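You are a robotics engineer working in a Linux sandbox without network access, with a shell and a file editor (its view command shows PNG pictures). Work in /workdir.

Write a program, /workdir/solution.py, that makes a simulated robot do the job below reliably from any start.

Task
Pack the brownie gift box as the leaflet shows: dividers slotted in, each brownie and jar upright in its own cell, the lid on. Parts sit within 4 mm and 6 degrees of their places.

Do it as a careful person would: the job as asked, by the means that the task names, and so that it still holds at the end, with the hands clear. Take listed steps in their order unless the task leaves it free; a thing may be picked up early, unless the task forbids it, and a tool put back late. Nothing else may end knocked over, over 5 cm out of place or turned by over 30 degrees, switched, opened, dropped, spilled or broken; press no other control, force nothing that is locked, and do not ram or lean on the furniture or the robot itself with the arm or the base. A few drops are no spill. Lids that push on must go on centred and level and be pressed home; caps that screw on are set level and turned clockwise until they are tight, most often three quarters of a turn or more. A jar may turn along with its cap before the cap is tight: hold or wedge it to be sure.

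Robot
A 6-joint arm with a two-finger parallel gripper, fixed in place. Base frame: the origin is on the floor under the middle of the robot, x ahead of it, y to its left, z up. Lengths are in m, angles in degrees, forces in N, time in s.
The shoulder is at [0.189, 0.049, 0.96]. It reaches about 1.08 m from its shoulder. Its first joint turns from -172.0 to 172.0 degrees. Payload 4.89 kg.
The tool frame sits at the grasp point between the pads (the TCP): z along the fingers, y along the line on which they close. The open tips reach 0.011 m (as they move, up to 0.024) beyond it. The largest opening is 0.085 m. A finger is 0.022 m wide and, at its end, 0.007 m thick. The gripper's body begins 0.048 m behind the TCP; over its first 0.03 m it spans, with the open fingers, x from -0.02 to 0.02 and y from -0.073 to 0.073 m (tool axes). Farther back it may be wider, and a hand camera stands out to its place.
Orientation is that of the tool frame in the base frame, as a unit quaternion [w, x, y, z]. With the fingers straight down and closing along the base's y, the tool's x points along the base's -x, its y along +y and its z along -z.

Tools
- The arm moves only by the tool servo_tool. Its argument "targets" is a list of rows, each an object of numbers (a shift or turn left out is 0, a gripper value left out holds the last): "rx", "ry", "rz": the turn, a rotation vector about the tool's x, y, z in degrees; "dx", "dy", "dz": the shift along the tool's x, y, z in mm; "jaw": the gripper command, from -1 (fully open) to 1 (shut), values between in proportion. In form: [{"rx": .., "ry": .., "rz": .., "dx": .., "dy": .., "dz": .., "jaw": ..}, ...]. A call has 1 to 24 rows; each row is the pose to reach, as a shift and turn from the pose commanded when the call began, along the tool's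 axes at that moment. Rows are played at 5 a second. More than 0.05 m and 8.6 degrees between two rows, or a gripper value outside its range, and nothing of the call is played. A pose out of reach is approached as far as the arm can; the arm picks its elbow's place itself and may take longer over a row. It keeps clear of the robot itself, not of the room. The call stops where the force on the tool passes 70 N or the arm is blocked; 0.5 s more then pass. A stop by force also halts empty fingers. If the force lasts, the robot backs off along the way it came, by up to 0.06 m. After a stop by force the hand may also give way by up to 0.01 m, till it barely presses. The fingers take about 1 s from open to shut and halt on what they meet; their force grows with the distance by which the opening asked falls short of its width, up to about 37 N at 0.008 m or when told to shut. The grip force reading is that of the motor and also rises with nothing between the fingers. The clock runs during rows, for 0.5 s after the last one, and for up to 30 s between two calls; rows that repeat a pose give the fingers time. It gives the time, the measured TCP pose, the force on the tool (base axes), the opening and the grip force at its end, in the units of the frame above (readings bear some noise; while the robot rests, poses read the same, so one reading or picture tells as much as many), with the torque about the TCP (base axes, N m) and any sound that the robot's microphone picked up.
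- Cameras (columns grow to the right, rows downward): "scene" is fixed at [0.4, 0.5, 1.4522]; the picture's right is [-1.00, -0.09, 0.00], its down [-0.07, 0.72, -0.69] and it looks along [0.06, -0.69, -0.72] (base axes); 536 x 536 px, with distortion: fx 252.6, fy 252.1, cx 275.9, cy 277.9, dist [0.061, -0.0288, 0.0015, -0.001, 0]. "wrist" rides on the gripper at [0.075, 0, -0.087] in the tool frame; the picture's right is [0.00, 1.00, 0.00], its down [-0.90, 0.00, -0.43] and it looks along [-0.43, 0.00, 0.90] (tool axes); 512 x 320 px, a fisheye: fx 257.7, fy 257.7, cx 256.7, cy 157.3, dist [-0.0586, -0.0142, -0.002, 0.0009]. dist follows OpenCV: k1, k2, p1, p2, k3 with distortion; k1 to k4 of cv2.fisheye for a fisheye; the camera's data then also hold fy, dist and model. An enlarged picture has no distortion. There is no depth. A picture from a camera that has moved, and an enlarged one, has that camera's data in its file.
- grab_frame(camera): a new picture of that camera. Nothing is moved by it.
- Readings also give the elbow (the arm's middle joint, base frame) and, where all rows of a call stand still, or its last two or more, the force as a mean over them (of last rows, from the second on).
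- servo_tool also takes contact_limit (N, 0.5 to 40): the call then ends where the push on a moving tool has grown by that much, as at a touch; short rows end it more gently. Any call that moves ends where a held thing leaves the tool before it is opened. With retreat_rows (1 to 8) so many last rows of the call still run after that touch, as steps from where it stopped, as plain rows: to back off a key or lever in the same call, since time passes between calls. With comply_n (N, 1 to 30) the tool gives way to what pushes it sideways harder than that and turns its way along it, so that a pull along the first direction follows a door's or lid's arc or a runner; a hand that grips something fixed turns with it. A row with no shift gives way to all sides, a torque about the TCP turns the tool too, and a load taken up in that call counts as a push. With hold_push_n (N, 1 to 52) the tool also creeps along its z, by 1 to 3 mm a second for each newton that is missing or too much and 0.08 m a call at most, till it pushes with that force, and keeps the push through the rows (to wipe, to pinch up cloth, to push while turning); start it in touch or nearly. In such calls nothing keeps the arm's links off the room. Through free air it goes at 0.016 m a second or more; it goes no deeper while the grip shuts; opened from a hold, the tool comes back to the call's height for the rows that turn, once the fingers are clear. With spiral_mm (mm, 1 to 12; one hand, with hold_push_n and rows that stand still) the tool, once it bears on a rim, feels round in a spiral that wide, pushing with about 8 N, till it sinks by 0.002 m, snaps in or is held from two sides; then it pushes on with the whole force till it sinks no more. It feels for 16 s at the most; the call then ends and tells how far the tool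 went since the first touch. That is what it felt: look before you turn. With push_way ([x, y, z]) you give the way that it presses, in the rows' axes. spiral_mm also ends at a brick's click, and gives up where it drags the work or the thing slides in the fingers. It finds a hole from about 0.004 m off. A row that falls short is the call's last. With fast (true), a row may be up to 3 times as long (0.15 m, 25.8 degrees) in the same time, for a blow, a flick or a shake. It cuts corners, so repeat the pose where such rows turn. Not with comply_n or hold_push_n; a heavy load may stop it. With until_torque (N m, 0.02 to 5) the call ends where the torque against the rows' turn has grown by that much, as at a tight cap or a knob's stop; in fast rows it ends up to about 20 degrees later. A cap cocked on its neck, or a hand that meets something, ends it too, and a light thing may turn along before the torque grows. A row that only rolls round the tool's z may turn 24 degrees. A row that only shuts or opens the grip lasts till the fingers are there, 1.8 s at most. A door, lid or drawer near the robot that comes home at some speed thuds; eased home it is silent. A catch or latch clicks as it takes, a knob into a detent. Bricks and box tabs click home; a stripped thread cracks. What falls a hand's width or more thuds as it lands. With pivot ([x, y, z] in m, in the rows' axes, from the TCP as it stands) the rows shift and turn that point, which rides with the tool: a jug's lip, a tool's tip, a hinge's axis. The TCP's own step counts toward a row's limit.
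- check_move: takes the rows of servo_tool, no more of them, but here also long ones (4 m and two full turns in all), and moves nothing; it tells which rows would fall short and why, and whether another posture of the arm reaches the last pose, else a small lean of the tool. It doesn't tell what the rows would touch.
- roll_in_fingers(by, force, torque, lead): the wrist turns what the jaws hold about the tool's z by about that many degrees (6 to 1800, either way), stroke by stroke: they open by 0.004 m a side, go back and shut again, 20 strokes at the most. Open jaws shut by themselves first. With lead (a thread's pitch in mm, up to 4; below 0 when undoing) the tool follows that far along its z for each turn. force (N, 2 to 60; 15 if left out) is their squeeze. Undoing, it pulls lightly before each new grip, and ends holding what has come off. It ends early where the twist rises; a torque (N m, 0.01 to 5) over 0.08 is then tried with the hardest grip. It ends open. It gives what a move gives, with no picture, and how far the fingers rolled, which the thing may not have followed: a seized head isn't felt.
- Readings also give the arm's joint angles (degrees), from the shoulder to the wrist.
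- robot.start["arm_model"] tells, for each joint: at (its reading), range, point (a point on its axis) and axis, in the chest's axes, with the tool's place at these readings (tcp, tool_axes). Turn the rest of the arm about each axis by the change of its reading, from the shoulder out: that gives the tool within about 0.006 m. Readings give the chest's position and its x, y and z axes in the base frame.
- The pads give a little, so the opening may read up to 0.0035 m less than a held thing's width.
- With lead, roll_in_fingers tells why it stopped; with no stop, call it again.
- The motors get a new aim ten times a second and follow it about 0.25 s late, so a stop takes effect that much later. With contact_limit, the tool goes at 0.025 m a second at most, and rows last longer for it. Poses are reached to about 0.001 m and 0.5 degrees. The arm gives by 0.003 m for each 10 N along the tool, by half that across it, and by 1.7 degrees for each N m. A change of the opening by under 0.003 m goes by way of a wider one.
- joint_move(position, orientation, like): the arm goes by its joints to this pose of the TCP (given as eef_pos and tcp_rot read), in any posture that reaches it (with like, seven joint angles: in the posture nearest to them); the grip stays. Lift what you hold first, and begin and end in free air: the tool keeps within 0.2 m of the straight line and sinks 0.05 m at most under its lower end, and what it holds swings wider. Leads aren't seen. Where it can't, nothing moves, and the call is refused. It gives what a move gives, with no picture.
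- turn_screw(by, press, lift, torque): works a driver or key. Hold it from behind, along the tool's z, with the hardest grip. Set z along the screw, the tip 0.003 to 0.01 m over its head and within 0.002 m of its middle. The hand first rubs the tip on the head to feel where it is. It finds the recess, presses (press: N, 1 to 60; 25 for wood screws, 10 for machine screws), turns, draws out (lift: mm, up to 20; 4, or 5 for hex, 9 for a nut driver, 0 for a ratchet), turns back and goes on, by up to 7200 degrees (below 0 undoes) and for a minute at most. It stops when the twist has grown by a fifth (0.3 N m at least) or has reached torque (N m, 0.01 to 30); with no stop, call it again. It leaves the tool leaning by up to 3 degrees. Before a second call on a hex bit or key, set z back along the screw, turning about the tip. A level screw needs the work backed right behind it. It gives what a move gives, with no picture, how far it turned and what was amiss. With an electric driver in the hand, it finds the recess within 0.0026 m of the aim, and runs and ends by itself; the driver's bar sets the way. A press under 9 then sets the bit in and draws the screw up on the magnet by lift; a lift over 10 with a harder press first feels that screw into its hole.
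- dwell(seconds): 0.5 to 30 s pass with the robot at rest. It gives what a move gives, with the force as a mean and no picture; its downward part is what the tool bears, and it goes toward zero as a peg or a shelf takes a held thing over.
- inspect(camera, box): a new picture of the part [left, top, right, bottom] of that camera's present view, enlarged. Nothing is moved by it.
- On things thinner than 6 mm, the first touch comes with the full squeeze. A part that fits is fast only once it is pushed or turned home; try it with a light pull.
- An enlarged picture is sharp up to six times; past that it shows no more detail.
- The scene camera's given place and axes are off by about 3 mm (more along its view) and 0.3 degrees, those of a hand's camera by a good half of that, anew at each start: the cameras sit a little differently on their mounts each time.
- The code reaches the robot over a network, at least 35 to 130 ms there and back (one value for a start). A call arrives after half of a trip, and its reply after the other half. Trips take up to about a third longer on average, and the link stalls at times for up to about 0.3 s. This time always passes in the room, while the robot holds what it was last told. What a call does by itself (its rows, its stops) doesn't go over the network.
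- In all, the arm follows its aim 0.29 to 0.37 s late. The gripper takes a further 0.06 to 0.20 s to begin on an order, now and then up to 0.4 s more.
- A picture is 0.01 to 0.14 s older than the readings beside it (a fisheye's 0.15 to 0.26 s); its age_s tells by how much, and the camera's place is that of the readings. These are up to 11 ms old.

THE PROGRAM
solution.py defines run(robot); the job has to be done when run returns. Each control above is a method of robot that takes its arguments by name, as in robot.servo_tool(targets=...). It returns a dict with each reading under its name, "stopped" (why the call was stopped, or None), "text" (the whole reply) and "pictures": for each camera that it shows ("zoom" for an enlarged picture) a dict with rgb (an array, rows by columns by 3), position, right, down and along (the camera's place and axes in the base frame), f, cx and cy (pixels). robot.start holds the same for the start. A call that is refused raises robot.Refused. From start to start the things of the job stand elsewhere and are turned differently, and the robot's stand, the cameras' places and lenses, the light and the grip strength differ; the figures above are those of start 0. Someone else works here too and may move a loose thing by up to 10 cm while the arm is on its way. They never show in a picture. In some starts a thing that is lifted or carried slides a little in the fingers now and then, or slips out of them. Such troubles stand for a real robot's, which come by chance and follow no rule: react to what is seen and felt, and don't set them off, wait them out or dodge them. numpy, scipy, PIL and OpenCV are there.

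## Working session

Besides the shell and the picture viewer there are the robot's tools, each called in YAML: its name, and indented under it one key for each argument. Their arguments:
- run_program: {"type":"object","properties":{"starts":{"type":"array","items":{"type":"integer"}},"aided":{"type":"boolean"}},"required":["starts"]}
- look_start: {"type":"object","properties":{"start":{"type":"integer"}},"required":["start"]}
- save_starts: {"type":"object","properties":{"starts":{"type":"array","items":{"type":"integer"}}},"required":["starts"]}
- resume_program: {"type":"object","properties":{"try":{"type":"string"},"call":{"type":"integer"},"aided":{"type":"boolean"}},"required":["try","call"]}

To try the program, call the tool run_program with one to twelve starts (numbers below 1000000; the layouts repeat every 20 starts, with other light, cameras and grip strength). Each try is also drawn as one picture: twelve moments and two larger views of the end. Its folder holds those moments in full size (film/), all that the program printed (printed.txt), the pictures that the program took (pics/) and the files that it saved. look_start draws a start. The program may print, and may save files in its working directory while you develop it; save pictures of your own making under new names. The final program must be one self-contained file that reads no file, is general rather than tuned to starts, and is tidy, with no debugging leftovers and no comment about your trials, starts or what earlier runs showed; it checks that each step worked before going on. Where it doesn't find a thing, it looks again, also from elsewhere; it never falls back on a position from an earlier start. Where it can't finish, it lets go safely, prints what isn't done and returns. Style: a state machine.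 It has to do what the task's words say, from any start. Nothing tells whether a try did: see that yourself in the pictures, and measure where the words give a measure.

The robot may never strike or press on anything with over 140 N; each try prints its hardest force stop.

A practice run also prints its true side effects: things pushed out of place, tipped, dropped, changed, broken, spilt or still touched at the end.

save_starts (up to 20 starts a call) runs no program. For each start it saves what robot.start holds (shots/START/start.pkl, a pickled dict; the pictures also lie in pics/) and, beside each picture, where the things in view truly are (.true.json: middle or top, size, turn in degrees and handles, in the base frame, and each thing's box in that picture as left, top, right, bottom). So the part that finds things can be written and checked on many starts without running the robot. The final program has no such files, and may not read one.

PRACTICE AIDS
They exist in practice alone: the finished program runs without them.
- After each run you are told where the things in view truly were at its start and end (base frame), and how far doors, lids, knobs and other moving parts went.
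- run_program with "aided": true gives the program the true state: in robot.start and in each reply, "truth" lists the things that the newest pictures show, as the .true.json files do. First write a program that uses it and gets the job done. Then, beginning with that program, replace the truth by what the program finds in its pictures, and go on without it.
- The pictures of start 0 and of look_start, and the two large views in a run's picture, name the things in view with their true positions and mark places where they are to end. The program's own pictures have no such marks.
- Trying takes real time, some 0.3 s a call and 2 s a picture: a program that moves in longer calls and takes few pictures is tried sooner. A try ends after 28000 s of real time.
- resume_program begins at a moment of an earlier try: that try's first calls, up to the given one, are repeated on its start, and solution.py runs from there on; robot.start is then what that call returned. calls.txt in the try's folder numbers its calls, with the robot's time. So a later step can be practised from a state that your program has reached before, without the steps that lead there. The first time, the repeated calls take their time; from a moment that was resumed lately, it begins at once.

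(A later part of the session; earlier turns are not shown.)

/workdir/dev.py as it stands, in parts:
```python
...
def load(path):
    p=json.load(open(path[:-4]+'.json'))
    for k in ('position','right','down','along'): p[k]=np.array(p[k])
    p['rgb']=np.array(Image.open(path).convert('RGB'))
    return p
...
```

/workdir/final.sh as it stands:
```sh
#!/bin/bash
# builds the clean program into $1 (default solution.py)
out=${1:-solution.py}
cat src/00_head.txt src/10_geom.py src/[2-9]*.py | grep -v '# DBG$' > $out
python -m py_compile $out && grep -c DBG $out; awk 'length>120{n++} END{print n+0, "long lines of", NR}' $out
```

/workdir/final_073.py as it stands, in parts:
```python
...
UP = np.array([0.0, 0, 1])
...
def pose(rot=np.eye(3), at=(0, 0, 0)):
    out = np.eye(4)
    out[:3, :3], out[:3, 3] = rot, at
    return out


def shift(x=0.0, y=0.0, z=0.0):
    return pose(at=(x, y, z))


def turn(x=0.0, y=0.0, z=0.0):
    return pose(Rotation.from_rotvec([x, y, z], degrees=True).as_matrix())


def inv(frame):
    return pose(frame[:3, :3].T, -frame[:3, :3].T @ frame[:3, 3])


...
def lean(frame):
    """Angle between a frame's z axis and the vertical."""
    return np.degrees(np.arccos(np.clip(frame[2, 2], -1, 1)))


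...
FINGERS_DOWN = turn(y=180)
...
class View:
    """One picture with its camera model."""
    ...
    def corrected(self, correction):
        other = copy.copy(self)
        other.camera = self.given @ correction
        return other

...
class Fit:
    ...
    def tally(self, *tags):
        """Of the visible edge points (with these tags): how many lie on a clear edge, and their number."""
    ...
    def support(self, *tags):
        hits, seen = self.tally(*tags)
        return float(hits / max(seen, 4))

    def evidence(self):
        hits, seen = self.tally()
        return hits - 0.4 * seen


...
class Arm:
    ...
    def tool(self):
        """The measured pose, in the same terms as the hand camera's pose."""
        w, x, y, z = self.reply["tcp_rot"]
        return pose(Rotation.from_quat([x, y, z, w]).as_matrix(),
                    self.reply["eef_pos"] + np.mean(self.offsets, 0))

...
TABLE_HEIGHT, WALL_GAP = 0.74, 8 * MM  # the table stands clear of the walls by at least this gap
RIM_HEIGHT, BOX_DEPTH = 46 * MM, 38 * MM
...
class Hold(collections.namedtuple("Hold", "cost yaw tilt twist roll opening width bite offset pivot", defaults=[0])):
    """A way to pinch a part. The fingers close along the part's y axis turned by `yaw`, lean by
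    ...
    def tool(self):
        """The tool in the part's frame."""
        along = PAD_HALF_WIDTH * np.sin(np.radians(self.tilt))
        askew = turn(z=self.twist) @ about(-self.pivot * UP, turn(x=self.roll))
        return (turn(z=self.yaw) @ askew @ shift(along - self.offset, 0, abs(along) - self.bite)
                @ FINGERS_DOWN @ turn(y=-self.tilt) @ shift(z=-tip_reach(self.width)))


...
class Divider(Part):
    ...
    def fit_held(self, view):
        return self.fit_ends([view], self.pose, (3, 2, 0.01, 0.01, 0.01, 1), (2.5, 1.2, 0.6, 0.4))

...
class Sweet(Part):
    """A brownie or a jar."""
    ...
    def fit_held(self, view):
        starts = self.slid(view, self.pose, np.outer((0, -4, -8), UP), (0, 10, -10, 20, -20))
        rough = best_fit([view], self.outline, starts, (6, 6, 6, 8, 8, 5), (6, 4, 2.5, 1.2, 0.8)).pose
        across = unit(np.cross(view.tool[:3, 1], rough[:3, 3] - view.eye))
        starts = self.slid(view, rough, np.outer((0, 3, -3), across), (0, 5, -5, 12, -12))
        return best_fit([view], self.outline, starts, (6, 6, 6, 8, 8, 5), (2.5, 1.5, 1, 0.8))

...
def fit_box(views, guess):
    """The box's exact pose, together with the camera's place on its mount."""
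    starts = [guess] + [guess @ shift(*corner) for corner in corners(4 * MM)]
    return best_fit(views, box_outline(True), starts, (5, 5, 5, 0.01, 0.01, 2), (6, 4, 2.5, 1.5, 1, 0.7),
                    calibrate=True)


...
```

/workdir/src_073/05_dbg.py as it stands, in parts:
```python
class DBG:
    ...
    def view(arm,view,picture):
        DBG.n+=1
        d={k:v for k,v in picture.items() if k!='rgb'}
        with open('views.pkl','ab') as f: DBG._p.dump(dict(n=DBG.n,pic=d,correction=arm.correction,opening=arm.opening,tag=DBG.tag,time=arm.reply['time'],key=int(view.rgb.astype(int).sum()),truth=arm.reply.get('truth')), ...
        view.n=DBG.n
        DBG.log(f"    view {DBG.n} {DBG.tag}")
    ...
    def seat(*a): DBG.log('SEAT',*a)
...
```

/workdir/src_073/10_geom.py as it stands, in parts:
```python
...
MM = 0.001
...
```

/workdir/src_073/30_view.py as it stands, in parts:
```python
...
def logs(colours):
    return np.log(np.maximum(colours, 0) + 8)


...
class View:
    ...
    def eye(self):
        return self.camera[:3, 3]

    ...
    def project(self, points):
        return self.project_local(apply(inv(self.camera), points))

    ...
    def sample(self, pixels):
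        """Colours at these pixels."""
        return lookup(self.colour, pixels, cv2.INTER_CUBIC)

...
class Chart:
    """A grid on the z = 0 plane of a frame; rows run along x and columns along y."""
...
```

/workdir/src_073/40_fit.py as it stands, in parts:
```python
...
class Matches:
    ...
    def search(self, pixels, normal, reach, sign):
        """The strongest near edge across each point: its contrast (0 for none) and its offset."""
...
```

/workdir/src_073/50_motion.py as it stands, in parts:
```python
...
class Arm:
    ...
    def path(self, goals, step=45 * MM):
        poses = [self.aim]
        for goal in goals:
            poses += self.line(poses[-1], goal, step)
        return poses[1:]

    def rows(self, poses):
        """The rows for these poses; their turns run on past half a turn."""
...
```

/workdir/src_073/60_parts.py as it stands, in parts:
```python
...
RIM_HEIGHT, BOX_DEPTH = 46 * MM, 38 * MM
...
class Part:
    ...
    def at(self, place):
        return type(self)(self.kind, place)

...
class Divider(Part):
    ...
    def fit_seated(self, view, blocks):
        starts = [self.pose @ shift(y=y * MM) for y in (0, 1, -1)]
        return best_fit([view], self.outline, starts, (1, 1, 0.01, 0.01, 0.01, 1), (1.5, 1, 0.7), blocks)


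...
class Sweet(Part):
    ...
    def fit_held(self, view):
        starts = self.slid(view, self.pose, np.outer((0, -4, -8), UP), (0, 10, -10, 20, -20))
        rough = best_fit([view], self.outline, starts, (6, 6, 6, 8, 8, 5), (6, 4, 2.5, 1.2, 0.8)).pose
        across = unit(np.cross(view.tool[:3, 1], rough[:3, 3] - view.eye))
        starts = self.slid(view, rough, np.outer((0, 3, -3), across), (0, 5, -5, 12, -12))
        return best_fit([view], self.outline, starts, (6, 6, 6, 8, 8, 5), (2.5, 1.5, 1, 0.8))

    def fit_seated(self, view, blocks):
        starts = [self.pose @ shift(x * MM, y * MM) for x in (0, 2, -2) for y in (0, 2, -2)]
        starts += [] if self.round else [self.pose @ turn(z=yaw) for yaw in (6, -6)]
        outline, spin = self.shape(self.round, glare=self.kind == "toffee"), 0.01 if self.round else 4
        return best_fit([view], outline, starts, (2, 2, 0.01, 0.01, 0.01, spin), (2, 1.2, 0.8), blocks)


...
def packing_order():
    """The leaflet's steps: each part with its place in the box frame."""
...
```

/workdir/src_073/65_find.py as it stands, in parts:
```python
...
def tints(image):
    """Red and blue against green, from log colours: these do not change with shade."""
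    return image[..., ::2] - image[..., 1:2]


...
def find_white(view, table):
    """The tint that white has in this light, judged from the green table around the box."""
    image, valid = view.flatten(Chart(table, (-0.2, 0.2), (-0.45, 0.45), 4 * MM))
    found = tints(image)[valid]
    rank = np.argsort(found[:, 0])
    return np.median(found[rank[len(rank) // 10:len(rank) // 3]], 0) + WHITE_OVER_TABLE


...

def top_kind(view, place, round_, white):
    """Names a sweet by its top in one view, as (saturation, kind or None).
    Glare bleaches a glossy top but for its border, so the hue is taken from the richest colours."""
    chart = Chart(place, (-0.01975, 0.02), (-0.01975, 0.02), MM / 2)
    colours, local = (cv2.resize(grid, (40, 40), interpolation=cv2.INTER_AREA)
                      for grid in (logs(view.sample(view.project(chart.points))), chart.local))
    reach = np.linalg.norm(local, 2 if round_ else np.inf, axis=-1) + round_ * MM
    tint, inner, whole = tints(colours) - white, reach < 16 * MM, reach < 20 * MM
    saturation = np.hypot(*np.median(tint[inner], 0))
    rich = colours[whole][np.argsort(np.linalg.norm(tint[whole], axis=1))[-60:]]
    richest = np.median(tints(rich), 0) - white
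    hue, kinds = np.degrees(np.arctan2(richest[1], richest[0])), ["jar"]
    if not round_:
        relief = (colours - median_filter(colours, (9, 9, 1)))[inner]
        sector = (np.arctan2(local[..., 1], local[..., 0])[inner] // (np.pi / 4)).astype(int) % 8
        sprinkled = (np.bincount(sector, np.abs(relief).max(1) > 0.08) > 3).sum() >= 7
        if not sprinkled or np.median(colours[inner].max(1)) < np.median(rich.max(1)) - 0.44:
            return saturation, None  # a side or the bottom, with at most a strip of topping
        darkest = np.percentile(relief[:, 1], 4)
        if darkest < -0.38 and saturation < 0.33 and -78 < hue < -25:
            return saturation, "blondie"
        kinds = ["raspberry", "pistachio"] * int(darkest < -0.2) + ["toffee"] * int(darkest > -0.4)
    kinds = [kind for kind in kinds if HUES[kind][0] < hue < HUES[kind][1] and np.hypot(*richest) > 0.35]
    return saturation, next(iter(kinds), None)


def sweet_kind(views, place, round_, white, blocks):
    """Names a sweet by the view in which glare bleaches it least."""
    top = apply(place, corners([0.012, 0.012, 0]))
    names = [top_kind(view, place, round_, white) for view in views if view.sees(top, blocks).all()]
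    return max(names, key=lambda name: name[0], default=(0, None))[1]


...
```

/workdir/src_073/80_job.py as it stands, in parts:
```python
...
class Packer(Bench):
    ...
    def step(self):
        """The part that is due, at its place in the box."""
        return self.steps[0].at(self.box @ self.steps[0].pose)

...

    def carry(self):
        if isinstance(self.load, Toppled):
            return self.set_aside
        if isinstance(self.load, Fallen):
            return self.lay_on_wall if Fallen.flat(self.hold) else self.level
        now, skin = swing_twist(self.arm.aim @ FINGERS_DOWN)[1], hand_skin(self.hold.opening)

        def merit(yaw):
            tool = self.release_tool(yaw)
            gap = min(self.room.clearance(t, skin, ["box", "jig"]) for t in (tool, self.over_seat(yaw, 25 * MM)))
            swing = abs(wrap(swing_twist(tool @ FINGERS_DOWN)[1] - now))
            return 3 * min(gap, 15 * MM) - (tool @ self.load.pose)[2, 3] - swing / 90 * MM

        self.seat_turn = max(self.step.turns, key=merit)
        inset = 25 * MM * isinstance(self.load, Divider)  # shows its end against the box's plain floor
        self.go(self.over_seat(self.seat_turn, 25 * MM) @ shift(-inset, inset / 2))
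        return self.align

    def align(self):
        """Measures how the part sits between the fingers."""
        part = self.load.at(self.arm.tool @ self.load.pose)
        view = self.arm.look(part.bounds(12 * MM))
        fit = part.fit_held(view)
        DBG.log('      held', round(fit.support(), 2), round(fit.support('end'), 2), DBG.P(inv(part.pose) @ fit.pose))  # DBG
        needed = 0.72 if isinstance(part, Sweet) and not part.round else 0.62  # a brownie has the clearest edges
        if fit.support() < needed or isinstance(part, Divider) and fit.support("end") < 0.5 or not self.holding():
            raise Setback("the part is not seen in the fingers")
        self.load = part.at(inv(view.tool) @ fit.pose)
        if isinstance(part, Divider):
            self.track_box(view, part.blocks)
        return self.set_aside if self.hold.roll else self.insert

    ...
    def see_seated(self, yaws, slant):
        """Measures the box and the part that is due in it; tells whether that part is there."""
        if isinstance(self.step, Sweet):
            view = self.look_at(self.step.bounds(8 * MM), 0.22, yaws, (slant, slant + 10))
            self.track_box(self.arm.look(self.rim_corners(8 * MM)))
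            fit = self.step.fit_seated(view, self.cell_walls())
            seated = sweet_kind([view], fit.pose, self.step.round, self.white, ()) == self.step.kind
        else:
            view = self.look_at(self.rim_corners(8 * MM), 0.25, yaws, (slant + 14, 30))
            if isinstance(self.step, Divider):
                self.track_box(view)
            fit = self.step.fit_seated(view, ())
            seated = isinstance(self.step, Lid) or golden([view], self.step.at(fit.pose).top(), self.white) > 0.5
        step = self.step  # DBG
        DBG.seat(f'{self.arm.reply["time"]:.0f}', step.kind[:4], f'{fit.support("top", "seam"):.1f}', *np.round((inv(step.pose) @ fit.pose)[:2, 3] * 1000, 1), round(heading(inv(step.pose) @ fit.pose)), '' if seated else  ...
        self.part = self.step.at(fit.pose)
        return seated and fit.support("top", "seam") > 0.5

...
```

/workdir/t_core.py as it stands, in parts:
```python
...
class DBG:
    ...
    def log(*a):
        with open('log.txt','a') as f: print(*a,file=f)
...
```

```bash
cd /workdir && awk '/^class Hold/,/^class Divider/' src/60_parts.py; awk '/^class Toppled/,/^class Lid/' src/60_parts.py; grep -n "def find_lodged" -A50 src/65_find.py | cut -d- -f2-; grep -n "def plan_grasp" -A36 src/55_room.py | cut -d- -f2-; cat t_conf2.py | head -40; nproc
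```

```text
class Hold(collections.namedtuple("Hold", "cost yaw tilt twist roll opening width bite offset pivot", defaults=[0])):
    """A way to pinch a part. The fingers close along the part's y axis turned by `yaw`, lean by
    `tilt` about that line, and reach `bite` below the top, `offset` from its middle. They are off
    square by `twist`, and by `roll` about a line `pivot` below the top."""

    def tool(self):
        """The tool in the part's frame."""
        along = PAD_HALF_WIDTH * np.sin(np.radians(self.tilt))
        askew = turn(z=self.twist) @ about(-self.pivot * UP, turn(x=self.roll))
        return (turn(z=self.yaw) @ askew @ shift(along - self.offset, 0, abs(along) - self.bite)
                @ FINGERS_DOWN @ turn(y=-self.tilt) @ shift(z=-tip_reach(self.width)))


class Part:
    """A loose thing of the job. Its frame lies in the middle of its top face."""

    turns = (0, 180)
    play = 3.5 * MM  # by how much the opening may differ from a hold's width

    def __init__(self, kind, place):
        self.kind, self.pose = kind, place
        self.blocks = [Block.between((*-self.half, -self.height), (*self.half, 0), place)]

    def at(self, place):
        return type(self)(self.kind, place)

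    def bounds(self, margin=0.0):
        return apply(self.blocks[0].frame, corners(self.blocks[0].half + (margin, margin, 0)))

    def top(self):
        grid = np.array([(x, y, 0) for x in np.linspace(-1, 1, 6) for y in np.linspace(-1, 1, 4)])
        return apply(self.pose, grid * (*self.half - MM, 0))

    def approach(self, tool, distance):
        """The pose from which the tool comes in to take hold."""
        return shift(z=distance) @ tool

    def squeeze(self, hold):
        """The opening to ask for."""
        return 0.0

    def closed(self, hold):
        """What a hold becomes as the closing fingers square the part."""
        return hold._replace(twist=0)

    def shown_by(self, fit, views, white):
        """Whether what was fitted is this part."""
        return fit.support("top", "seam") > 0.5

    def slid(self, view, frame, slides, swings):
        """Poses that the part may have slid to between the fingers."""
        return [shift(*slide * MM) @ about(frame[:3, 3], turn(*view.tool[:3, 1] * swing)) @ frame
                for slide in slides for swing in swings]


class Divider(Part):
class Toppled(Sweet):
    """A sweet that lies on a side or upside down. Its own top still carries its frame."""

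    @staticmethod
    @functools.cache
    def shape(round_):
        if round_:
            outline = copy.copy(Sweet.shape(round_))
            for out, _ in SIDES:
                outline.line(-1 * MM * UP, -8 * MM * UP, 2, out, radius=19 * MM)
                outline.line(-13 * MM * UP, -30 * MM * UP, 4, out, radius=19.65 * MM)
            return outline
        outline = Outline().slab((20.1 * MM, 20.1 * MM), -1.1 * MM, -30 * MM, 1.5 * MM, ("top", "side", "side"))
        for out, along in SIDES:
            middle = out * 20.1 * MM - 5.2 * MM * UP
            outline.line(middle - along * 18 * MM, middle + along * 18 * MM, 12, -UP, 1, "seam", out)
        return outline

    def holds(self):
        """Holds that lean by about 45 degrees allow a quarter turn; the others just move the sweet."""
        holds = []
        for yaw, side, slant in itertools.product(self.turns, (1, -1), (45, 35, 55, 20, 0)):
            tilt = 90 * round(lean(self.pose) / 90) - slant
            bite = 12 * MM if tilt < 120 else self.height - 12 * MM + 2 * PAD_HALF_WIDTH * np.sin(np.radians(tilt))
            if abs((self.pose @ turn(z=yaw))[2, 1]) < 0.5:
                holds.append(Hold(abs(slant - 45) / 5, yaw, side * tilt, 0, 0, self.width + 14 * MM,
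                                  self.width, bite, side * 3 * MM))
        return holds

    def shown_by(self, fit, views, white):
        return fit.support() > 0.45

    def fit_among(self, views, attitudes, reach, blocks):
        """The best fit in any of these attitudes, on the table within `reach` of the present place."""
        spot = np.append(apply(self.pose, -self.height / 2 * UP)[:2], TABLE_HEIGHT + 3 * MM)
        steps = np.arange(-reach, reach + MM, 3 * MM)
        shifts, starts = np.array([shift(x, y) for x in steps for y in steps]), []
        for attitude in attitudes:
            frames = shifts @ self.resting(spot, attitude)
            scores = sum(self.outline.scan(view, frames, 2 * MM) for view in views)
            starts.append((scores.max(), frames[scores.argmax()]))
        starts = [frame for _, frame in sorted(starts, key=lambda start: -start[0])[:12]]
        starts += [self.pose] * int(lean(self.pose) > 45)
        return best_fit(views, self.outline, starts, (4, 4, 4, 6, 6, 0.01 if self.round else 6), (4, 2.5, 1.2), blocks)

    def fit_unknown(self, views, blocks):
        attitudes = [turn(z=yaw) @ turn(y=tip) for tip, span in ((90, 360), (180, 90)) for yaw in range(0, span, 10)]
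        return self.fit_among(views, attitudes, 24 * MM, blocks)

    def fit_standing(self, views, blocks):
        attitudes = [turn(z=yaw) @ pose(self.pose[:3, :3]) for yaw in (0, 8, -8, 16, -16)]
        return self.fit_among(views, attitudes, 12 * MM, blocks)


class Lodged(Toppled):
    """A sweet that has dropped onto the box in an unknown attitude. Its frame lies a little above
    the dividers, with y across the narrow way of its outline."""

    play, bite = 14 * MM, 6 * MM

    def holds(self):
        return [Hold(cost, yaw + side, 0, 0, 0, 75 * MM, 42 * MM, self.bite, 0)
                for cost, yaw in enumerate((0, 90, 45, -45)) for side in (0, 180)]

    def squeeze(self, hold):
        return hold.width - self.play - 2 * MM


class Lid(Part):
229:def find_lodged(before, after, box, kind):
    """A sweet at the patch of the box in which two views from the same place differ, or None."""
    chart = Chart(box @ shift(z=8 * MM), (-0.12, 0.12), (-0.145, 0.145), MM)
    (old, old_valid), (new, new_valid) = before.flatten(chart), after.flatten(chart)
    grain = [cv2.blur(np.abs(image - cv2.medianBlur(image, 5)).mean(-1), (11, 11)) for image in (old, new)]
    change = cv2.blur(new - old, (3, 3))
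    changed = (np.abs(tints(change)).max(-1) > 0.1) | (np.abs(change).min(-1) > 0.5) | (grain[1] > 0.02 + 2 * grain[0])
    changed = cv2.morphologyEx((changed & old_valid & new_valid).astype(np.float32), cv2.MORPH_OPEN, np.ones((5, 5)))
    DBG.mask = changed  # DBG
    share = cv2.blur(changed, (35, 35)) * (np.abs(chart.local[..., :2]) < BOX_HALF).all(-1)
    (score, place), = peaks(share[None], chart, [0], 0.1, 1)
    DBG.log('      lodged', before.n, after.n, round(score, 2), DBG.P(inv(box) @ place))  # DBG
    if score < 0.3:
        return None
    patch = chart.local[(changed > 0) & (np.linalg.norm(chart.points - place[:3, 3], axis=-1) < 40 * MM)]
    middle, size, yaw = cv2.minAreaRect(patch[:, :2].astype(np.float32))
    place = shift(*middle, Divider.height - BOX_DEPTH + MM + Lodged.bite) @ turn(z=yaw + 90 * (size[0] < size[1]))
    DBG.log('      patch', np.round(np.array([*middle, *size]) * 1000), round(yaw))  # DBG
    return Lodged(kind, box @ place) if (np.abs(middle) < BOX_HALF + 5 * MM).all() else None
106:    def plan_grasp(self, part):
        """The most upright hold on a part that leaves room, as (cost, hold); None if there is none."""
        now = swing_twist(self.arm.aim @ FINGERS_DOWN)[1] - heading(part.pose)
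        best_gap, best, reachable = 0, None, {}
        for cost, hold in sorted((hold.cost + abs(wrap(hold.yaw - now)) / 200, hold) for hold in part.holds()):
            tool, skin, way = part.pose @ hold.tool(), hand_skin(hold.opening), (hold.yaw, hold.tilt, hold.roll)
            gap = self.clearance(tool, skin, [part]) if reachable.get(way, lean(tool) > 122) else 0
            if any(travel(tool, miss) < 15 * MM for miss in self.misses):
                gap = min(gap, 0.1 * MM)
            if gap > best_gap and all(block.distance(apply(tool, skin)).min() > MM for block in part.blocks):
                gap = min(gap, self.clearance(part.approach(tool, HOVER), skin, [part]))
                if gap > best_gap:
                    reachable[way] = self.reachable(part.approach(tool, HOVER), tool)
                    best_gap, best = (gap + 0.2 * MM, (cost, hold)) if reachable[way] else (best_gap, best)
            if best and best_gap > 6 * MM - cost * 0.3 * MM:
                break
        DBG.log('      plan', part.kind, round(best_gap * 1000, 1), best and tuple(round(float(v), 3) for v in best[1]))  # DBG
        return best

from dev import *; from t_core import *
R=pickle.load(open('/tmp/conf.pkl','rb')); S=[];N=[]; ims=[]
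for s,v,kind,P,walls,h in R:
    p=Sweet(kind,P)
    def test(P):
        f=Fit([v],p.outline,P,(1.5,1.5,1.5,2,2,2),(2,1.2,.8),walls); e=inv(P)@f.pose
        return f.support(),f.tally()[1],np.linalg.norm(e[:3,3])*1000,lean(e),f
    a=test(P); S.append(a[:4])
    if a[0]<.8 or a[3]>5: print(s,v.n,kind,h.tilt,np.round(a[:4],2)); ims.append(draw(v,[(p.outline,a[4].pose,(0,255,255))]))
    N.append([test(about(v.tool[:3,3]+v.tool[:3,2]*.012,turn(*v.tool[:3,1]*sw))@P)[0] for sw in (15,-15,30,-30,50,-50)])
print(np.round(np.percentile(S,[0,2,10,50,90,100],axis=0),2)); print(np.round(np.percentile(N,[10,50,90,98,100],axis=0),2))
if ims: sheet(ims[:8],'v/a.png',4,.6)
2
```

```bash
cd /workdir && cat dev.py | head -50; cat t_conf.py; ls -la /tmp/*.pkl; ls runs/*/states.pkl | wc -l; ls runs/*/states.pkl | cut -c6-8 | uniq -c | tail -20 | tr '\n' ' '; grep -n "def packing_order" -A18 src/*.py | cut -d- -f3-; cat > t_183.py <<'E'
import json, numpy as np
from PIL import Image
from final_073 import *
def V(n,op=None,run='074_start183'):
    p=json.load(open(f'runs/{run}/pics/{n}_zoom.json')); p['rgb']=np.array(Image.open(f'runs/{run}/pics/{n}_zoom.png').convert('RGB')); return View(p,opening=op)
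def P(T): return np.round(np.r_[T[:3,3]*1000,Rotation.from_matrix(T[:3,:3]).as_rotvec(degrees=True)],1)
box=shift(.2965,-.425,TABLE_HEIGHT+RIM_HEIGHT)@turn(z=-45)
if __name__=='__main__':
  f=fit_box([V(477,.051),V(401,.051),V(482,.051)],box); box=f.pose; print(P(box),P(f.correction),f.support())
  for n in (428,456,465,470,333,339):
    v=V(n,.041).corrected(f.correction); t=inv(box)@v.tool
    print(n,'tool',np.round(t[:3,3]*1000,1),'z',np.round(t[:3,2],2))
    if n==428: continue
    res=[]
    for tilt in range(-60,21,10):
        h=Hold(0,0,tilt,0,0,.055,.041,.012,0); p=Sweet('toffee',v.tool@inv(h.tool())); fit=p.fit_held(v)
        L=inv(v.tool)@fit.pose; B=inv(box)@fit.pose
        print('   start',tilt,'-> tilt',round(float(np.degrees(np.arctan2(L[0,2],-L[2,2]))),1),'in tool',np.round(L[:3,3]*1000,1),'lean',round(lean(fit.pose@FINGERS_DOWN@FINGERS_DOWN),1),'box',np.round(B[:3,3]*1000,1),'sup',round(fit.support(),2),'ev',round(fit.evidence(),1),fit.tally()[1])
E
timeout 100 python3 t_183.py
```

```text
import numpy as np, cv2, json, pickle, glob
from PIL import Image
def load(path):
    p=json.load(open(path[:-4]+'.json'))
    for k in ('position','right','down','along'): p[k]=np.array(p[k])
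    p['rgb']=np.array(Image.open(path).convert('RGB'))
    return p
def proj(p,X):
    X=np.asarray(X,float)
    R=np.array([p['right'],p['down'],p['along']])
    c=(X-p['position'])@R.T
    m=p.get('model')
    f=p['f'];fy=p.get('fy',f)
    if m=='fisheye':
        r=np.hypot(c[...,0],c[...,1])+1e-12;th=np.arctan2(r,c[...,2]);k=p['dist']
        td=th*(1+k[0]*th**2+k[1]*th**4+k[2]*th**6+k[3]*th**8)
        x,y=c[...,0]/r*td,c[...,1]/r*td
        x=np.where(th<1.15,x,99)
    else:
        z=np.maximum(c[...,2],1e-6)
        x,y=c[...,0]/z,c[...,1]/z
        if m=='radial':
            k1,k2,p1,p2,k3=p['dist'];r2=x*x+y*y;g=1+k1*r2+k2*r2**2+k3*r2**3
            x,y=np.where(r2<2.5,x*g+2*p1*x*y+p2*(r2+2*x*x),99),y*g+p1*(r2+2*y*y)+2*p2*x*y
    return np.stack([f*x+p['cx'],fy*y+p['cy']],-1)
def ortho(p,z,x0,x1,y0,y1,res):
    xs=np.arange(x1,x0,-res);ys=np.arange(y1,y0,-res)
    X,Y=np.meshgrid(xs,ys,indexing='ij')
    uv=proj(p,np.stack([X,Y,np.full_like(X,z)],-1)).astype(np.float32)
    return cv2.remap(p['rgb'],uv[...,0],uv[...,1],cv2.INTER_LINEAR)
def scatter(groups,out,xr,yr,size=800):
    from PIL import ImageDraw
    im=Image.new('RGB',(size,size),'white'); d=ImageDraw.Draw(im)
    cols=['red','green','blue','orange','magenta','black','cyan','brown','gray','purple','olive','teal','gold']
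    f=lambda x,y:((x-xr[0])/(xr[1]-xr[0])*size,size-(y-yr[0])/(yr[1]-yr[0])*size)
    for t in np.arange(-3,3,.2):
        d.line([f(t,yr[0]),f(t,yr[1])],fill='#ddd'); d.line([f(xr[0],t),f(xr[1],t)],fill='#ddd')
        d.text((f(t,0)[0],size-12),f'{t:.1f}',fill='black'); d.text((0,f(0,t)[1]),f'{t:.1f}',fill='black')
    for k,(n,L) in enumerate(groups.items()):
        for x,y in L: u,v=f(x,y); d.ellipse([u-2,v-2,u+2,v+2],fill=cols[k%13])
        d.text((40,10+12*k),n,fill=cols[k%13])
    im.save(out)
def views(run,tags=None):
    """Views of a run with their tags."""
    import t_core as C
    metas=[]
    with open(f'{run}/views.pkl','rb') as f:
        while True:
            try: metas.append(pickle.load(f))
            except EOFError: break
import sys,glob,re,time,pickle; from dev import *; from t_core import *
from multiprocessing import Pool
DBG.log=lambda *a:None
def one(run):
    log=open(run+'/log.txt').read().split('\n'); L={}; out=[]
    box,corr=pickle.load(open(run+'/box.pkl','rb'))
    for i,l in enumerate(log):
        if l.startswith('grasp'):
            m=re.search(r'plan (\w+) ([\d.]+) \((.*)\)',log[i+1])
            if m: hold=Hold(*eval(m.group(3)))
        if l.startswith(('align','confirm')) and l.split()[1] not in('long','short','lid'): L[int(log[i+1].split()[1])]=(l.split()[1],hold)
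    walls=box_walls(box)+[p.blocks[0].moved(box) for p in packing_order()[:5]]
    for v in views(run,list(L)+[-1]):
        kind,hold=L[v.n]
        if v.tag=='align':
            load=inv(v.tool)@Sweet(kind,v.tool@inv(hold.tool(True))).fit_held(v).pose
        else: out.append((run[-2:],v,Sweet(kind,v.tool@load),walls,hold))
    return out
if __name__=='__main__':
    with Pool(2) as P: R=sum(P.map(one,sorted(glob.glob('runs/014*'))),[])
    pickle.dump([(s,v,p.kind,p.pose,w,h) for s,v,p,w,h in R],open('/tmp/conf.pkl','wb'))
-rw-r--r-- 1 agent agent    164245 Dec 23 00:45 /tmp/F.pkl
-rw-r--r-- 1 agent agent       440 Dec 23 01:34 /tmp/box.pkl
-rw-r--r-- 1 agent agent 539381384 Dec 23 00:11 /tmp/conf.pkl
-rw-r--r-- 1 agent agent      4834 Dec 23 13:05 /tmp/fails.pkl
-rw-r--r-- 1 agent agent   1356326 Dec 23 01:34 /tmp/start.pkl
95
      1 047       1 048       1 049       1 050       1 051       1 052       1 053       1 055       1 056       1 057       1 058       1 060       1 061       1 062      12 063       1 065       1 066       1 069       1 070       1 071 src/60_parts.py:399:def packing_order():
    """The leaflet's steps: each part with its place in the box frame."""
    level = shift(z=Divider.height - BOX_DEPTH)
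    steps = [Divider("long", level @ shift(x * PITCH) @ turn(z=90)) for x in (-0.5, 0.5)]
    steps += [Divider("short", level @ shift(y=y * PITCH)) for y in (0, -1, 1)]
    cells = dict(jar=[(0, 0.5)], toffee=[(1, 0.5), (0, 1.5)], pistachio=[(1, -0.5)],
                 raspberry=[(1, 1.5)], blondie=[(1, -1.5)])
    for kind, places in cells.items():
        for place, side in itertools.product(places, (1, -1)):
            sweet = Sweet(kind, shift(*side * PITCH * np.array(place), -BOX_DEPTH))
            steps.append(sweet.at(sweet.pose @ shift(z=sweet.height)))
    return steps + [Lid("lid", shift(z=2 * MM))]

[ 296.2 -424.9  792.5    0.    -0.   -45.6] [ 1.7  2.3 -3.3 -0.  -0.1  0.5] 0.9750381241008097
428 tool [-165.  -379.3   65.5] z [-0.4  -0.31 -0.87]
456 tool [  0.8 -71.6  61. ] z [-0.01 -0.5  -0.87]
   start -60 -> tilt 38.3 in tool [ 2.9  0.3 14.2] lean 8.3 box [  0.4 -81.2  50.2] sup 0.88 ev 8.2 17
   start -50 -> tilt 36.8 in tool [ 2.5 -0.2 14.5] lean 7.9 box [  1.  -81.   49.7] sup 0.93 ev 8.0 15
   start -40 -> tilt 51.1 in tool [-2.7 -0.9 14.1] lean 21.5 box [  1.6 -76.3  47.4] sup 0.93 ev 9.0 17
   start -30 -> tilt 38.2 in tool [ 2.9  0.2 14.2] lean 8.4 box [  0.5 -81.1  50.2] sup 0.88 ev 8.2 17
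   start -20 -> tilt 37.5 in tool [ 2.8  0.4 14.2] lean 7.5 box [  0.3 -81.1  50.2] sup 0.88 ev 8.2 17
   start -10 -> tilt 25.4 in tool [ 0.6  0.1 16.5] lean 5.1 box [  0.6 -80.4  47.1] sup 0.92 ev 8.8 17
   start 0 -> tilt 25.2 in tool [ 0.7 -0.  16.3] lean 6.4 box [  0.8 -80.3  47.3] sup 0.92 ev 8.8 17
   start 10 -> tilt -17.4 in tool [-0.1  0.  23.7] lean 47.6 box [  0.7 -83.4  40.4] sup 0.56 ev 3.6 23
   start 20 -> tilt -28.1 in tool [-3.8 -0.5 19. ] lean 58.3 box [  1.2 -77.8  42.7] sup 0.58 ev 4.2 23
465 tool [ -2.2 -61.5  64.4] z [ 0.04 -0.77 -0.63]
   start -60 -> tilt 55.5 in tool [ 1.7 -0.5 12.7] lean 4.8 box [ -1.2 -72.4  57.7] sup 0.83 ev 7.4 17
   start -50 -> tilt 77.6 in tool [4.  0.2 8.2] lean 27.1 box [ -2.1 -70.4  62.3] sup 0.96 ev 8.9 16
   start -40 -> tilt 21.1 in tool [-2.5  0.4  6.6] lean 29.8 box [ -2.2 -65.1  58.3] sup 1.0 ev 17.9 30
   start -30 -> tilt 21.1 in tool [-2.5  0.4  6.6] lean 29.8 box [ -2.2 -65.1  58.3] sup 1.0 ev 17.9 30
   start -20 -> tilt 21.1 in tool [-2.5  0.4  6.6] lean 29.7 box [ -2.2 -65.1  58.3] sup 1.0 ev 17.9 30
   start -10 -> tilt 21.1 in tool [-2.5  0.4  6.6] lean 29.8 box [ -2.2 -65.1  58.3] sup 1.0 ev 17.9 30
   start 0 -> tilt 21.1 in tool [-2.5  0.4  6.6] lean 29.8 box [ -2.2 -65.1  58.3] sup 1.0 ev 17.9 30
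   start 10 -> tilt -5.1 in tool [-2.7  2.1  6.6] lean 55.8 box [ -3.9 -65.   58. ] sup 0.68 ev 8.6 31
   start 20 -> tilt -5.1 in tool [-2.7  2.2  6.6] lean 55.9 box [ -4.  -64.9  58.1] sup 0.68 ev 8.6 31
470 tool [ -1.  -59.7  15.8] z [ 0.03 -0.91 -0.42]
   start -60 -> tilt 55.3 in tool [ 1.5 -0.  12.9] lean 10.1 box [ -0.5 -72.1  11.8] sup 0.9 ev 8.0 16
   start -50 -> tilt 55.3 in tool [ 1.5 -0.1 12.9] lean 10.1 box [ -0.5 -72.1  11.8] sup 0.9 ev 8.0 16
   start -40 -> tilt 21.0 in tool [-2.7  0.4  7. ] lean 44.3 box [ -1.2 -64.9  10.4] sup 1.0 ev 18.0 30
   start -30 -> tilt 21.1 in tool [-2.7  0.4  7. ] lean 44.3 box [ -1.2 -64.9  10.4] sup 1.0 ev 18.0 30
   start -20 -> tilt 21.1 in tool [-2.7  0.4  7. ] lean 44.3 box [ -1.2 -64.9  10.4] sup 1.0 ev 18.0 30
   start -10 -> tilt 21.1 in tool [-2.7  0.4  7. ] lean 44.3 box [ -1.2 -64.9  10.4] sup 1.0 ev 18.0 30
   start 0 -> tilt 21.1 in tool [-2.7  0.4  7. ] lean 44.3 box [ -1.2 -64.9  10.4] sup 1.0 ev 18.0 30
   start 10 -> tilt 17.6 in tool [-5.2  0.3  8.6] lean 47.8 box [ -1.  -65.3   7.5] sup 0.85 ev 12.6 28
   start 20 -> tilt 17.6 in tool [-5.2  0.3  8.6] lean 47.8 box [ -1.  -65.3   7.4] sup 0.85 ev 12.7 28
333 tool [-49.6 -25.3  60.1] z [-0. -0. -1.]
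   start -60 -> tilt 61.1 in tool [-0.4 -5.3 17.5] lean 60.9 box [-49.2 -30.6  42.6] sup 0.83 ev 7.7 18
   start -50 -> tilt 60.7 in tool [-0.3 -5.3 17.2] lean 60.6 box [-49.3 -30.6  42.9] sup 0.83 ev 7.7 18
   start -40 -> tilt 57.5 in tool [-5.5 -4.8 20.2] lean 57.3 box [-44.2 -30.1  39.9] sup 0.84 ev 7.9 18
   start -30 -> tilt 0.2 in tool [1.5 0.6 5. ] lean 0.5 box [-51.2 -24.7  55.1] sup 0.97 ev 18.2 32
   start -20 -> tilt 0.2 in tool [1.5 0.6 5. ] lean 0.5 box [-51.2 -24.7  55.1] sup 0.97 ev 18.2 32
   start -10 -> tilt 0.4 in tool [1.9 0.8 4.1] lean 1.6 box [-51.6 -24.5  56. ] sup 0.93 ev 17.1 32
   start 0 -> tilt 0.4 in tool [1.9 0.8 4.1] lean 1.6 box [-51.6 -24.5  56. ] sup 0.93 ev 17.1 32
   start 10 -> tilt 0.4 in tool [1.9 0.8 4.1] lean 1.6 box [-51.6 -24.5  56. ] sup 0.93 ev 17.1 32
   start 20 -> tilt 0.4 in tool [1.9 0.8 4.1] lean 1.6 box [-51.6 -24.5  56. ] sup 0.93 ev 17.1 32
339 tool [-48.7 -24.4  16.8] z [-0.01  0.02 -1.  ]
   start -60 -> tilt 56.7 in tool [-9.   2.2 31.9] lean 56.1 box [-40.1 -21.2 -15.2] sup 0.72 ev 6.7 21
   start -50 -> tilt 50.2 in tool [-5.8  4.  23.3] lean 49.5 box [-43.2 -19.8  -6.5] sup 0.76 ev 7.2 20
   start -40 -> tilt 3.3 in tool [-5.3 -2.2 13.6] lean 2.5 box [-43.5 -26.2   3.1] sup 0.79 ev 11.6 30
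   start -30 -> tilt 20.2 in tool [ 4.9 -0.2  8. ] lean 19.4 box [-53.7 -24.5   8.9] sup 0.79 ev 11.8 30
   start -20 -> tilt 20.2 in tool [ 5.  -0.1  7.9] lean 19.5 box [-53.8 -24.4   9. ] sup 0.78 ev 11.9 31
   start -10 -> tilt 20.2 in tool [ 5.  -0.1  7.8] lean 19.5 box [-53.8 -24.4   9. ] sup 0.78 ev 11.9 31
   start 0 -> tilt 4.2 in tool [-2.3 -0.3  8. ] lean 4.3 box [-46.4 -24.5   8.8] sup 0.79 ev 11.7 30
   start 10 -> tilt 20.2 in tool [ 5.  -0.   7.9] lean 19.5 box [-53.7 -24.4   9. ] sup 0.77 ev 11.3 31
   start 20 -> tilt -46.3 in tool [10.5  0.   8.4] lean 47.1 box [-59.3 -24.4   8.5] sup 0.64 ev 10.4 43
```

```bash
cd /workdir && python3 - <<'E'
import glob,re,collections
C=collections.Counter(); rows=[]; n=0
for f in sorted(glob.glob('runs/0[3-7]*/log.txt')):
    L=open(f).read().split('\n'); n+=1
    for i,l in enumerate(L):
        if l.startswith('grasp') and i+1<len(L):
            m=re.search(r'plan (\w+) ([\d.]+) \((.*)\)',L[i+1])
            if m and m.group(1) not in('long','short','lid'):
                h=eval(m.group(3)); C[h[2]]+=1
                if -55<h[2]<=-20:
                    nxt=[x.strip()[:90] for x in L[i+2:i+40] if x.strip().startswith(('held','SETBACK'))][:2]
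                    rows.append((f[5:18],m.group(1),h[2],h[4],nxt))
print(n,sorted(C.items()))
for r in rows[-26:]: print(r)
E
grep -n "def find_white" -A12 src/*.py | cut -d- -f3-; ls runs/074_start183/pics | head -12 | tr '\n' ' '; grep -n "^HUES" -A2 src/*.py
```

```text
66 [(-135.0, 3), (-90.0, 1), (-45.0, 4), (-30.0, 1), (-10.0, 3), (0.0, 294), (10.0, 7), (20.0, 28), (30.0, 35), (45.0, 3), (50.0, 4), (55.0, 1), (70.0, 1), (135.0, 1)]
('045_start101/', 'raspberry', -30.0, 16.0, ['held 0.97 0.0 [-2.6 -1.4  0.3] [ 0.7 -2.4  0.9]'])
('046_start98/l', 'jar', -45.0, 0.0, ['held 0.77 0.0 [-0.4 -0.  -0.1] [-0.1 -0.2  0. ]'])
('048_start98/l', 'brownie', -45.0, 0.0, [])
('053_start106/', 'brownie', -45.0, 0.0, ['SETBACK 724.5 carry toffee staged drop None [  1. -75. 111.]'])
('053_start106/', 'brownie', -45.0, 0.0, [])
src/65_find.py:31:def find_white(view, table):
    """The tint that white has in this light, judged from the green table around the box."""
    image, valid = view.flatten(Chart(table, (-0.2, 0.2), (-0.45, 0.45), 4 * MM))
    found = tints(image)[valid]
    rank = np.argsort(found[:, 0])
    return np.median(found[rank[len(rank) // 10:len(rank) // 3]], 0) + WHITE_OVER_TABLE


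def bare_table(views, chart, white):
    """1 where the chart shows the table's green, -1 where it shows something else."""
    total = 0
    for view in views:
        image, valid = view.flatten(chart)
000_scene.json 000_scene.png 000_wrist.json 000_wrist.png 004_zoom.json 004_zoom.png 005_wrist.json 005_wrist.png 008_zoom.json 008_zoom.png 012_zoom.json 012_zoom.png src/65_find.py:4:HUES = {"raspberry": (-10, 30), "toffee": (-75, -35), "jar": (-92, -68), "pistachio": (-120, -80)}
src/65_find.py-5-
src/65_find.py-6-
```

```bash
cd /workdir && cat > t_seat.py <<'E'
import glob, pickle, os
from t_183 import *
from multiprocessing import Pool
KINDS=[s.kind for s in packing_order()[5:17]]
def one(run):
    ns=sorted(int(os.path.basename(f).split('_')[0]) for f in glob.glob(f'runs/{run}/pics/*_zoom.png'))
    pairs=[n for n in ns if n+1 in ns]; out=[]
    for k,n in enumerate(pairs):
        v=V(n,.051,run); b=V(n+1,.051,run)
        def hit(v,z):
            c=(v.size/2-v.centre)/v.focal; d=v.camera[:3,:3]@np.r_[c,1]; return v.eye+d*(z-v.eye[2])/d[2]
        z=TABLE_HEIGHT+RIM_HEIGHT-BOX_DEPTH
        yaw=np.degrees(np.arctan2(v.camera[1,0],v.camera[0,0]))
        p=hit(v,z+.024); place=shift(p[0],p[1],z+.030)@turn(z=yaw)
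        kind=KINDS[k] if len(pairs)==12 else None
        if kind=='jar' or kind is None: continue
        s=Sweet(kind,place); s=s.at(s.fit_seated(v,()).pose); fit=s.fit_seated(v,())
        f0=sorted(glob.glob(f'runs/{run}/pics/*_wrist.png'))
        rim=b.colour.reshape(-1,3); rim=rim[rim.min(1)>np.percentile(rim.min(1),85)]; rim=rim[rim.max(1)<250]
        out.append((run,n,kind,fit.pose,fit.support('top','seam'),np.median(tints(logs(rim)),0)))
    return out
if __name__=='__main__':
    runs=[r[5:] for r in sorted(glob.glob('runs/07[34]_start*'))]
    with Pool(2) as Pl: R=sum(Pl.map(one,runs),[])
    pickle.dump(R,open('/tmp/seat.pkl','wb')); print(len(R),len({r[0] for r in R}))
    print(np.percentile([r[4] for r in R],[0,2,10,50]))
    for r in R:
        if r[4]<.7 or r[:2]==('074_start183',476): print(r[0],r[1],r[2],round(r[4],2),r[5])
E
time timeout 170 python3 t_seat.py
```

```text
150 15
[0.49470294 0.64552137 0.7263658  0.91901928]
073_start171 336 toffee 0.68 [-0.06559706 -0.16220427]
073_start174 278 toffee 0.62 [-0.08495665 -0.12889099]
073_start176 390 toffee 0.49 [ 0.05302477 -0.08836889]
073_start178 541 blondie 0.69 [ 0.07830095 -0.15796328]
074_start180 519 pistachio 0.69 [-0.07048988 -0.15852356]
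074_start183 345 toffee 0.56 [-0.09982061 -0.15750647]
074_start183 476 toffee 0.75 [ 0.02941418 -0.1404171 ]
074_start189 348 toffee 0.65 [ 0.04405975 -0.11551285]
real	0m22.621s
user	0m43.059s
sys	0m0.552s
```

```bash
cd /workdir && cat > t_seat2.py <<'E'
import glob, pickle
from t_183 import *
from dev import load
R=pickle.load(open('/tmp/seat.pkl','rb')); W={}; rows=[]
for run,n,kind,place,sup,_ in R:
    if run not in W:
        w=View(load(sorted(glob.glob(f'runs/{run}/pics/*_wrist.png'))[1]),opening=.085)
        c=np.mean([r[3][:3,3] for r in R if r[0]==run],0)
        ps=np.array([r[3][:2,3] for r in R if r[0]==run]); u=np.linalg.svd(ps-ps.mean(0))[2][1]
        W[run]=find_white(w,shift(c[0],c[1],TABLE_HEIGHT)@turn(z=np.degrees(np.arctan2(u[1],u[0]))))
    white=W[run]; view=V(n,.051,run)
    chart = Chart(place, (-0.01975, 0.02), (-0.01975, 0.02), MM / 2)
    colours, local = (cv2.resize(grid, (40, 40), interpolation=cv2.INTER_AREA) for grid in (logs(view.sample(view.project(chart.points))), chart.local))
    reach = np.linalg.norm(local, np.inf, axis=-1)
    tint, inner, whole = tints(colours) - white, reach < 16 * MM, reach < 20 * MM
    sat=np.hypot(*np.median(tint[inner], 0))
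    rich = colours[whole][np.argsort(np.linalg.norm(tint[whole], axis=1))[-60:]]
    richest = np.median(tints(rich), 0) - white
    relief = (colours - median_filter(colours, (9, 9, 1)))[inner]
    sector = (np.arctan2(local[..., 1], local[..., 0])[inner] // (np.pi / 4)).astype(int) % 8
    cnt=np.bincount(sector, np.abs(relief).max(1) > 0.08)
    # largest plain patch
    rel=np.abs(colours - median_filter(colours, (9, 9, 1))).max(-1)
    dull=((np.linalg.norm(tint,axis=-1)<0.5*np.hypot(*richest))&(colours.max(-1)<np.median(rich.max(1))-0.15))[inner].mean()
    rows.append((run,n,kind,top_kind(view,place,False,white)[1],round(sat,2),round(np.hypot(*richest),2),round(np.median(colours[inner].max(1))-np.median(rich.max(1)),2),round(dull,2),cnt.astype(int)))
for r in rows:
    if r[:2]==('074_start183',476) or r[2]!=r[3]: print('**',*r)
for k in ('toffee','pistachio','raspberry','blondie'):
    A=np.array([r[4:8]+(np.sort(r[8])[1],) for r in rows if r[2]==k and r[:2]!=('074_start183',476)]); print(k,len(A)); print(np.round(np.percentile(A,[0,5,50,95,100],axis=0),2))
E
time timeout 100 python3 t_seat2.py
```

```text
** 074_start183 476 toffee None 0.21 0.83 -0.5 0.82 [ 2 35 45  6 10 70 62 15]
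toffee 59
[[ 0.00e+00  8.40e-01 -2.00e-02  0.00e+00  1.40e+01]
 [ 2.00e-02  8.80e-01  3.00e-02  0.00e+00  1.60e+01]
 [ 3.00e-01  1.17e+00  3.60e-01  0.00e+00  2.60e+01]
 [ 9.40e-01  1.28e+00  8.90e-01  0.00e+00  3.81e+01]
 [ 9.80e-01  1.31e+00  9.70e-01  6.00e-02  4.60e+01]]
pistachio 30
[[ 0.26  0.54  0.31  0.   17.  ]
 [ 0.35  0.61  0.33  0.   24.9 ]
 [ 0.49  0.7   0.42  0.   28.5 ]
 [ 0.54  0.77  0.55  0.   31.55]
 [ 0.54  0.82  0.56  0.   32.  ]]
raspberry 30
[[2.800e-01 6.300e-01 2.900e-01 0.000e+00 1.700e+01]
 [2.900e-01 6.700e-01 2.900e-01 0.000e+00 2.445e+01]
 [5.000e-01 8.300e-01 3.500e-01 0.000e+00 2.800e+01]
 [5.400e-01 9.000e-01 4.500e-01 0.000e+00 3.155e+01]
 [5.400e-01 9.100e-01 4.800e-01 3.000e-02 3.400e+01]]
blondie 30
[[ 0.07  0.28  0.57  0.   21.  ]
 [ 0.07  0.29  0.58  0.   22.  ]
 [ 0.17  0.48  0.71  0.   24.  ]
 [ 0.21  0.55  0.78  0.   26.  ]
 [ 0.22  0.57  0.86  0.   30.  ]]
real	0m6.037s
user	0m6.102s
sys	0m0.112s
```

```bash
cd /workdir && python3 - <<'E'
def sub(f,a,b):
    s=open(f).read(); assert s.count(a)==1,(f,a,s.count(a)); open(f,'w').write(s.replace(a,b))
sub('src/60_parts.py','np.outer((0, -4, -8), UP), (0, 10, -10, 20, -20))','np.outer((0, -4, -8), UP), (0, 10, -10, 20, -20, 35, -35))')
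sub('src/65_find.py','def top_kind(view, place, round_, white):','def top_kind(view, place, round_, white, shade):')
sub('src/65_find.py','''so the hue is taken from the richest colours."""''','''so the hue is taken from the richest colours.
    The middle of a top may be darker than those by `shade`."""''')
sub('src/65_find.py','np.median(rich.max(1)) - 0.44:','np.median(rich.max(1)) - shade:')
sub('src/65_find.py','def sweet_kind(views, place, round_, white, blocks):','def sweet_kind(views, place, round_, white, blocks, shade=0.44):')
sub('src/65_find.py','top_kind(view, place, round_, white) for view','top_kind(view, place, round_, white, shade) for view')
sub('src/80_job.py','self.step.round, self.white, ()) == self.step.kind','self.step.round, self.white, (), shade=0.2) == self.step.kind')
sub('src/80_job.py','''    def carry(self):
        if isinstance(self.load, Toppled):
''','''    def face_on(self):
        """Whether a held sweet shows the camera only its top, from which its tilt cannot be told."""
        return isinstance(self.load, Sweet) and self.load.pose[0, 2] > np.sin(np.radians(25))

    def carry(self):
        if isinstance(self.load, Toppled) or self.face_on():
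''')
sub('src/80_job.py','return self.set_aside if self.hold.roll else self.insert','return self.set_aside if self.hold.roll or self.face_on() else self.insert')
E
grep -n "top_kind(" src/*.py; ./final.sh final_075.py; diff final_073.py final_075.py
cat > t_held.py <<'E'
import glob, pickle, os
from t_183 import *
import final_073 as A, final_075 as B
from multiprocessing import Pool
KINDS=[s.kind for s in packing_order()[5:17]]
def one(run):
    ns=sorted(int(os.path.basename(f).split('_')[0]) for f in glob.glob(f'runs/{run}/pics/*_zoom.png'))
    pairs=[n for n in ns if n+1 in ns]; out=[]
    if len(pairs)!=12: return out
    for n,kind in zip(pairs,KINDS):
        m=ns[ns.index(n)-2]; v=V(m,.041,run)
        t=np.degrees(np.arctan2(v.tool[2,0],-v.tool[2,2]))
        p0=v.tool@inv(Hold(0,0,-round(t/10)*10,0,0,.055,.041,.012,0).tool())
        a,b=(M.Sweet(kind,p0).fit_held(v) for M in (A,B)); e=inv(a.pose)@b.pose
        out.append((run,m,kind,round(t),round(lean(p0)),round(a.evidence(),1),round(b.evidence(),1),round(np.linalg.norm(e[:3,3])*1000,1),round(lean(e),1),round(lean(a.pose),1),round(lean(b.pose),1),round(float(np.degrees(np.arcsin((inv(v.tool)@b.pose)[0,2]))))))
    return out
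if __name__=='__main__':
    with Pool(2) as Pl: R=sum(Pl.map(one,[r[5:] for r in sorted(glob.glob('runs/074_start*'))]),[])
    print(len(R),'max tilt to camera',sorted(r[-1] for r in R)[-5:])
    for r in R:
        if r[7]>.5 or r[8]>1.5: print(r)
    S=pickle.load(open('/tmp/seat.pkl','rb'))
E
time timeout 150 python3 t_held.py
```

```text
src/65_find.py:160:def top_kind(view, place, round_, white, shade):
src/65_find.py:190:    names = [top_kind(view, place, round_, white, shade) for view in views if view.sees(top, blocks).all()]
0
0 long lines of 2242
1109c1109
<         starts = self.slid(view, self.pose, np.outer((0, -4, -8), UP), (0, 10, -10, 20, -20))
---
>         starts = self.slid(view, self.pose, np.outer((0, -4, -8), UP), (0, 10, -10, 20, -20, 35, -35))
1390c1390
< def top_kind(view, place, round_, white):
---
> def top_kind(view, place, round_, white, shade):
1392c1392,1393
<     Glare bleaches a glossy top but for its border, so the hue is taken from the richest colours."""
---
>     Glare bleaches a glossy top but for its border, so the hue is taken from the richest colours.
>     The middle of a top may be darker than those by `shade`."""
1406c1407
<         if not sprinkled or np.median(colours[inner].max(1)) < np.median(rich.max(1)) - 0.44:
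---
>         if not sprinkled or np.median(colours[inner].max(1)) < np.median(rich.max(1)) - shade:
1416c1417
< def sweet_kind(views, place, round_, white, blocks):
---
> def sweet_kind(views, place, round_, white, blocks, shade=0.44):
1419c1420
<     names = [top_kind(view, place, round_, white) for view in views if view.sees(top, blocks).all()]
---
>     names = [top_kind(view, place, round_, white, shade) for view in views if view.sees(top, blocks).all()]
1913a1915,1918
>     def face_on(self):
>         """Whether a held sweet shows the camera only its top, from which its tilt cannot be told."""
>         return isinstance(self.load, Sweet) and self.load.pose[0, 2] > np.sin(np.radians(25))
> 
1915c1920
<         if isinstance(self.load, Toppled):
---
>         if isinstance(self.load, Toppled) or self.face_on():
1943c1948
<         return self.set_aside if self.hold.roll else self.insert
---
>         return self.set_aside if self.hold.roll or self.face_on() else self.insert
2009c2014
<             seated = sweet_kind([view], fit.pose, self.step.round, self.white, ()) == self.step.kind
---
>             seated = sweet_kind([view], fit.pose, self.step.round, self.white, (), shade=0.2) == self.step.kind
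60 max tilt to camera [1, 10, 12, 20, 21]
real	0m25.545s
user	0m42.801s
sys	0m0.104s
```

```bash
cd /workdir && cp final_075.py solution.py && cp -r src src_075 && md5sum solution.py && grep -cE "open\(|pickle|truth|DBG" solution.py
```

```text
6ab74fb7479aa30803330c603847ebd0  solution.py
0
```

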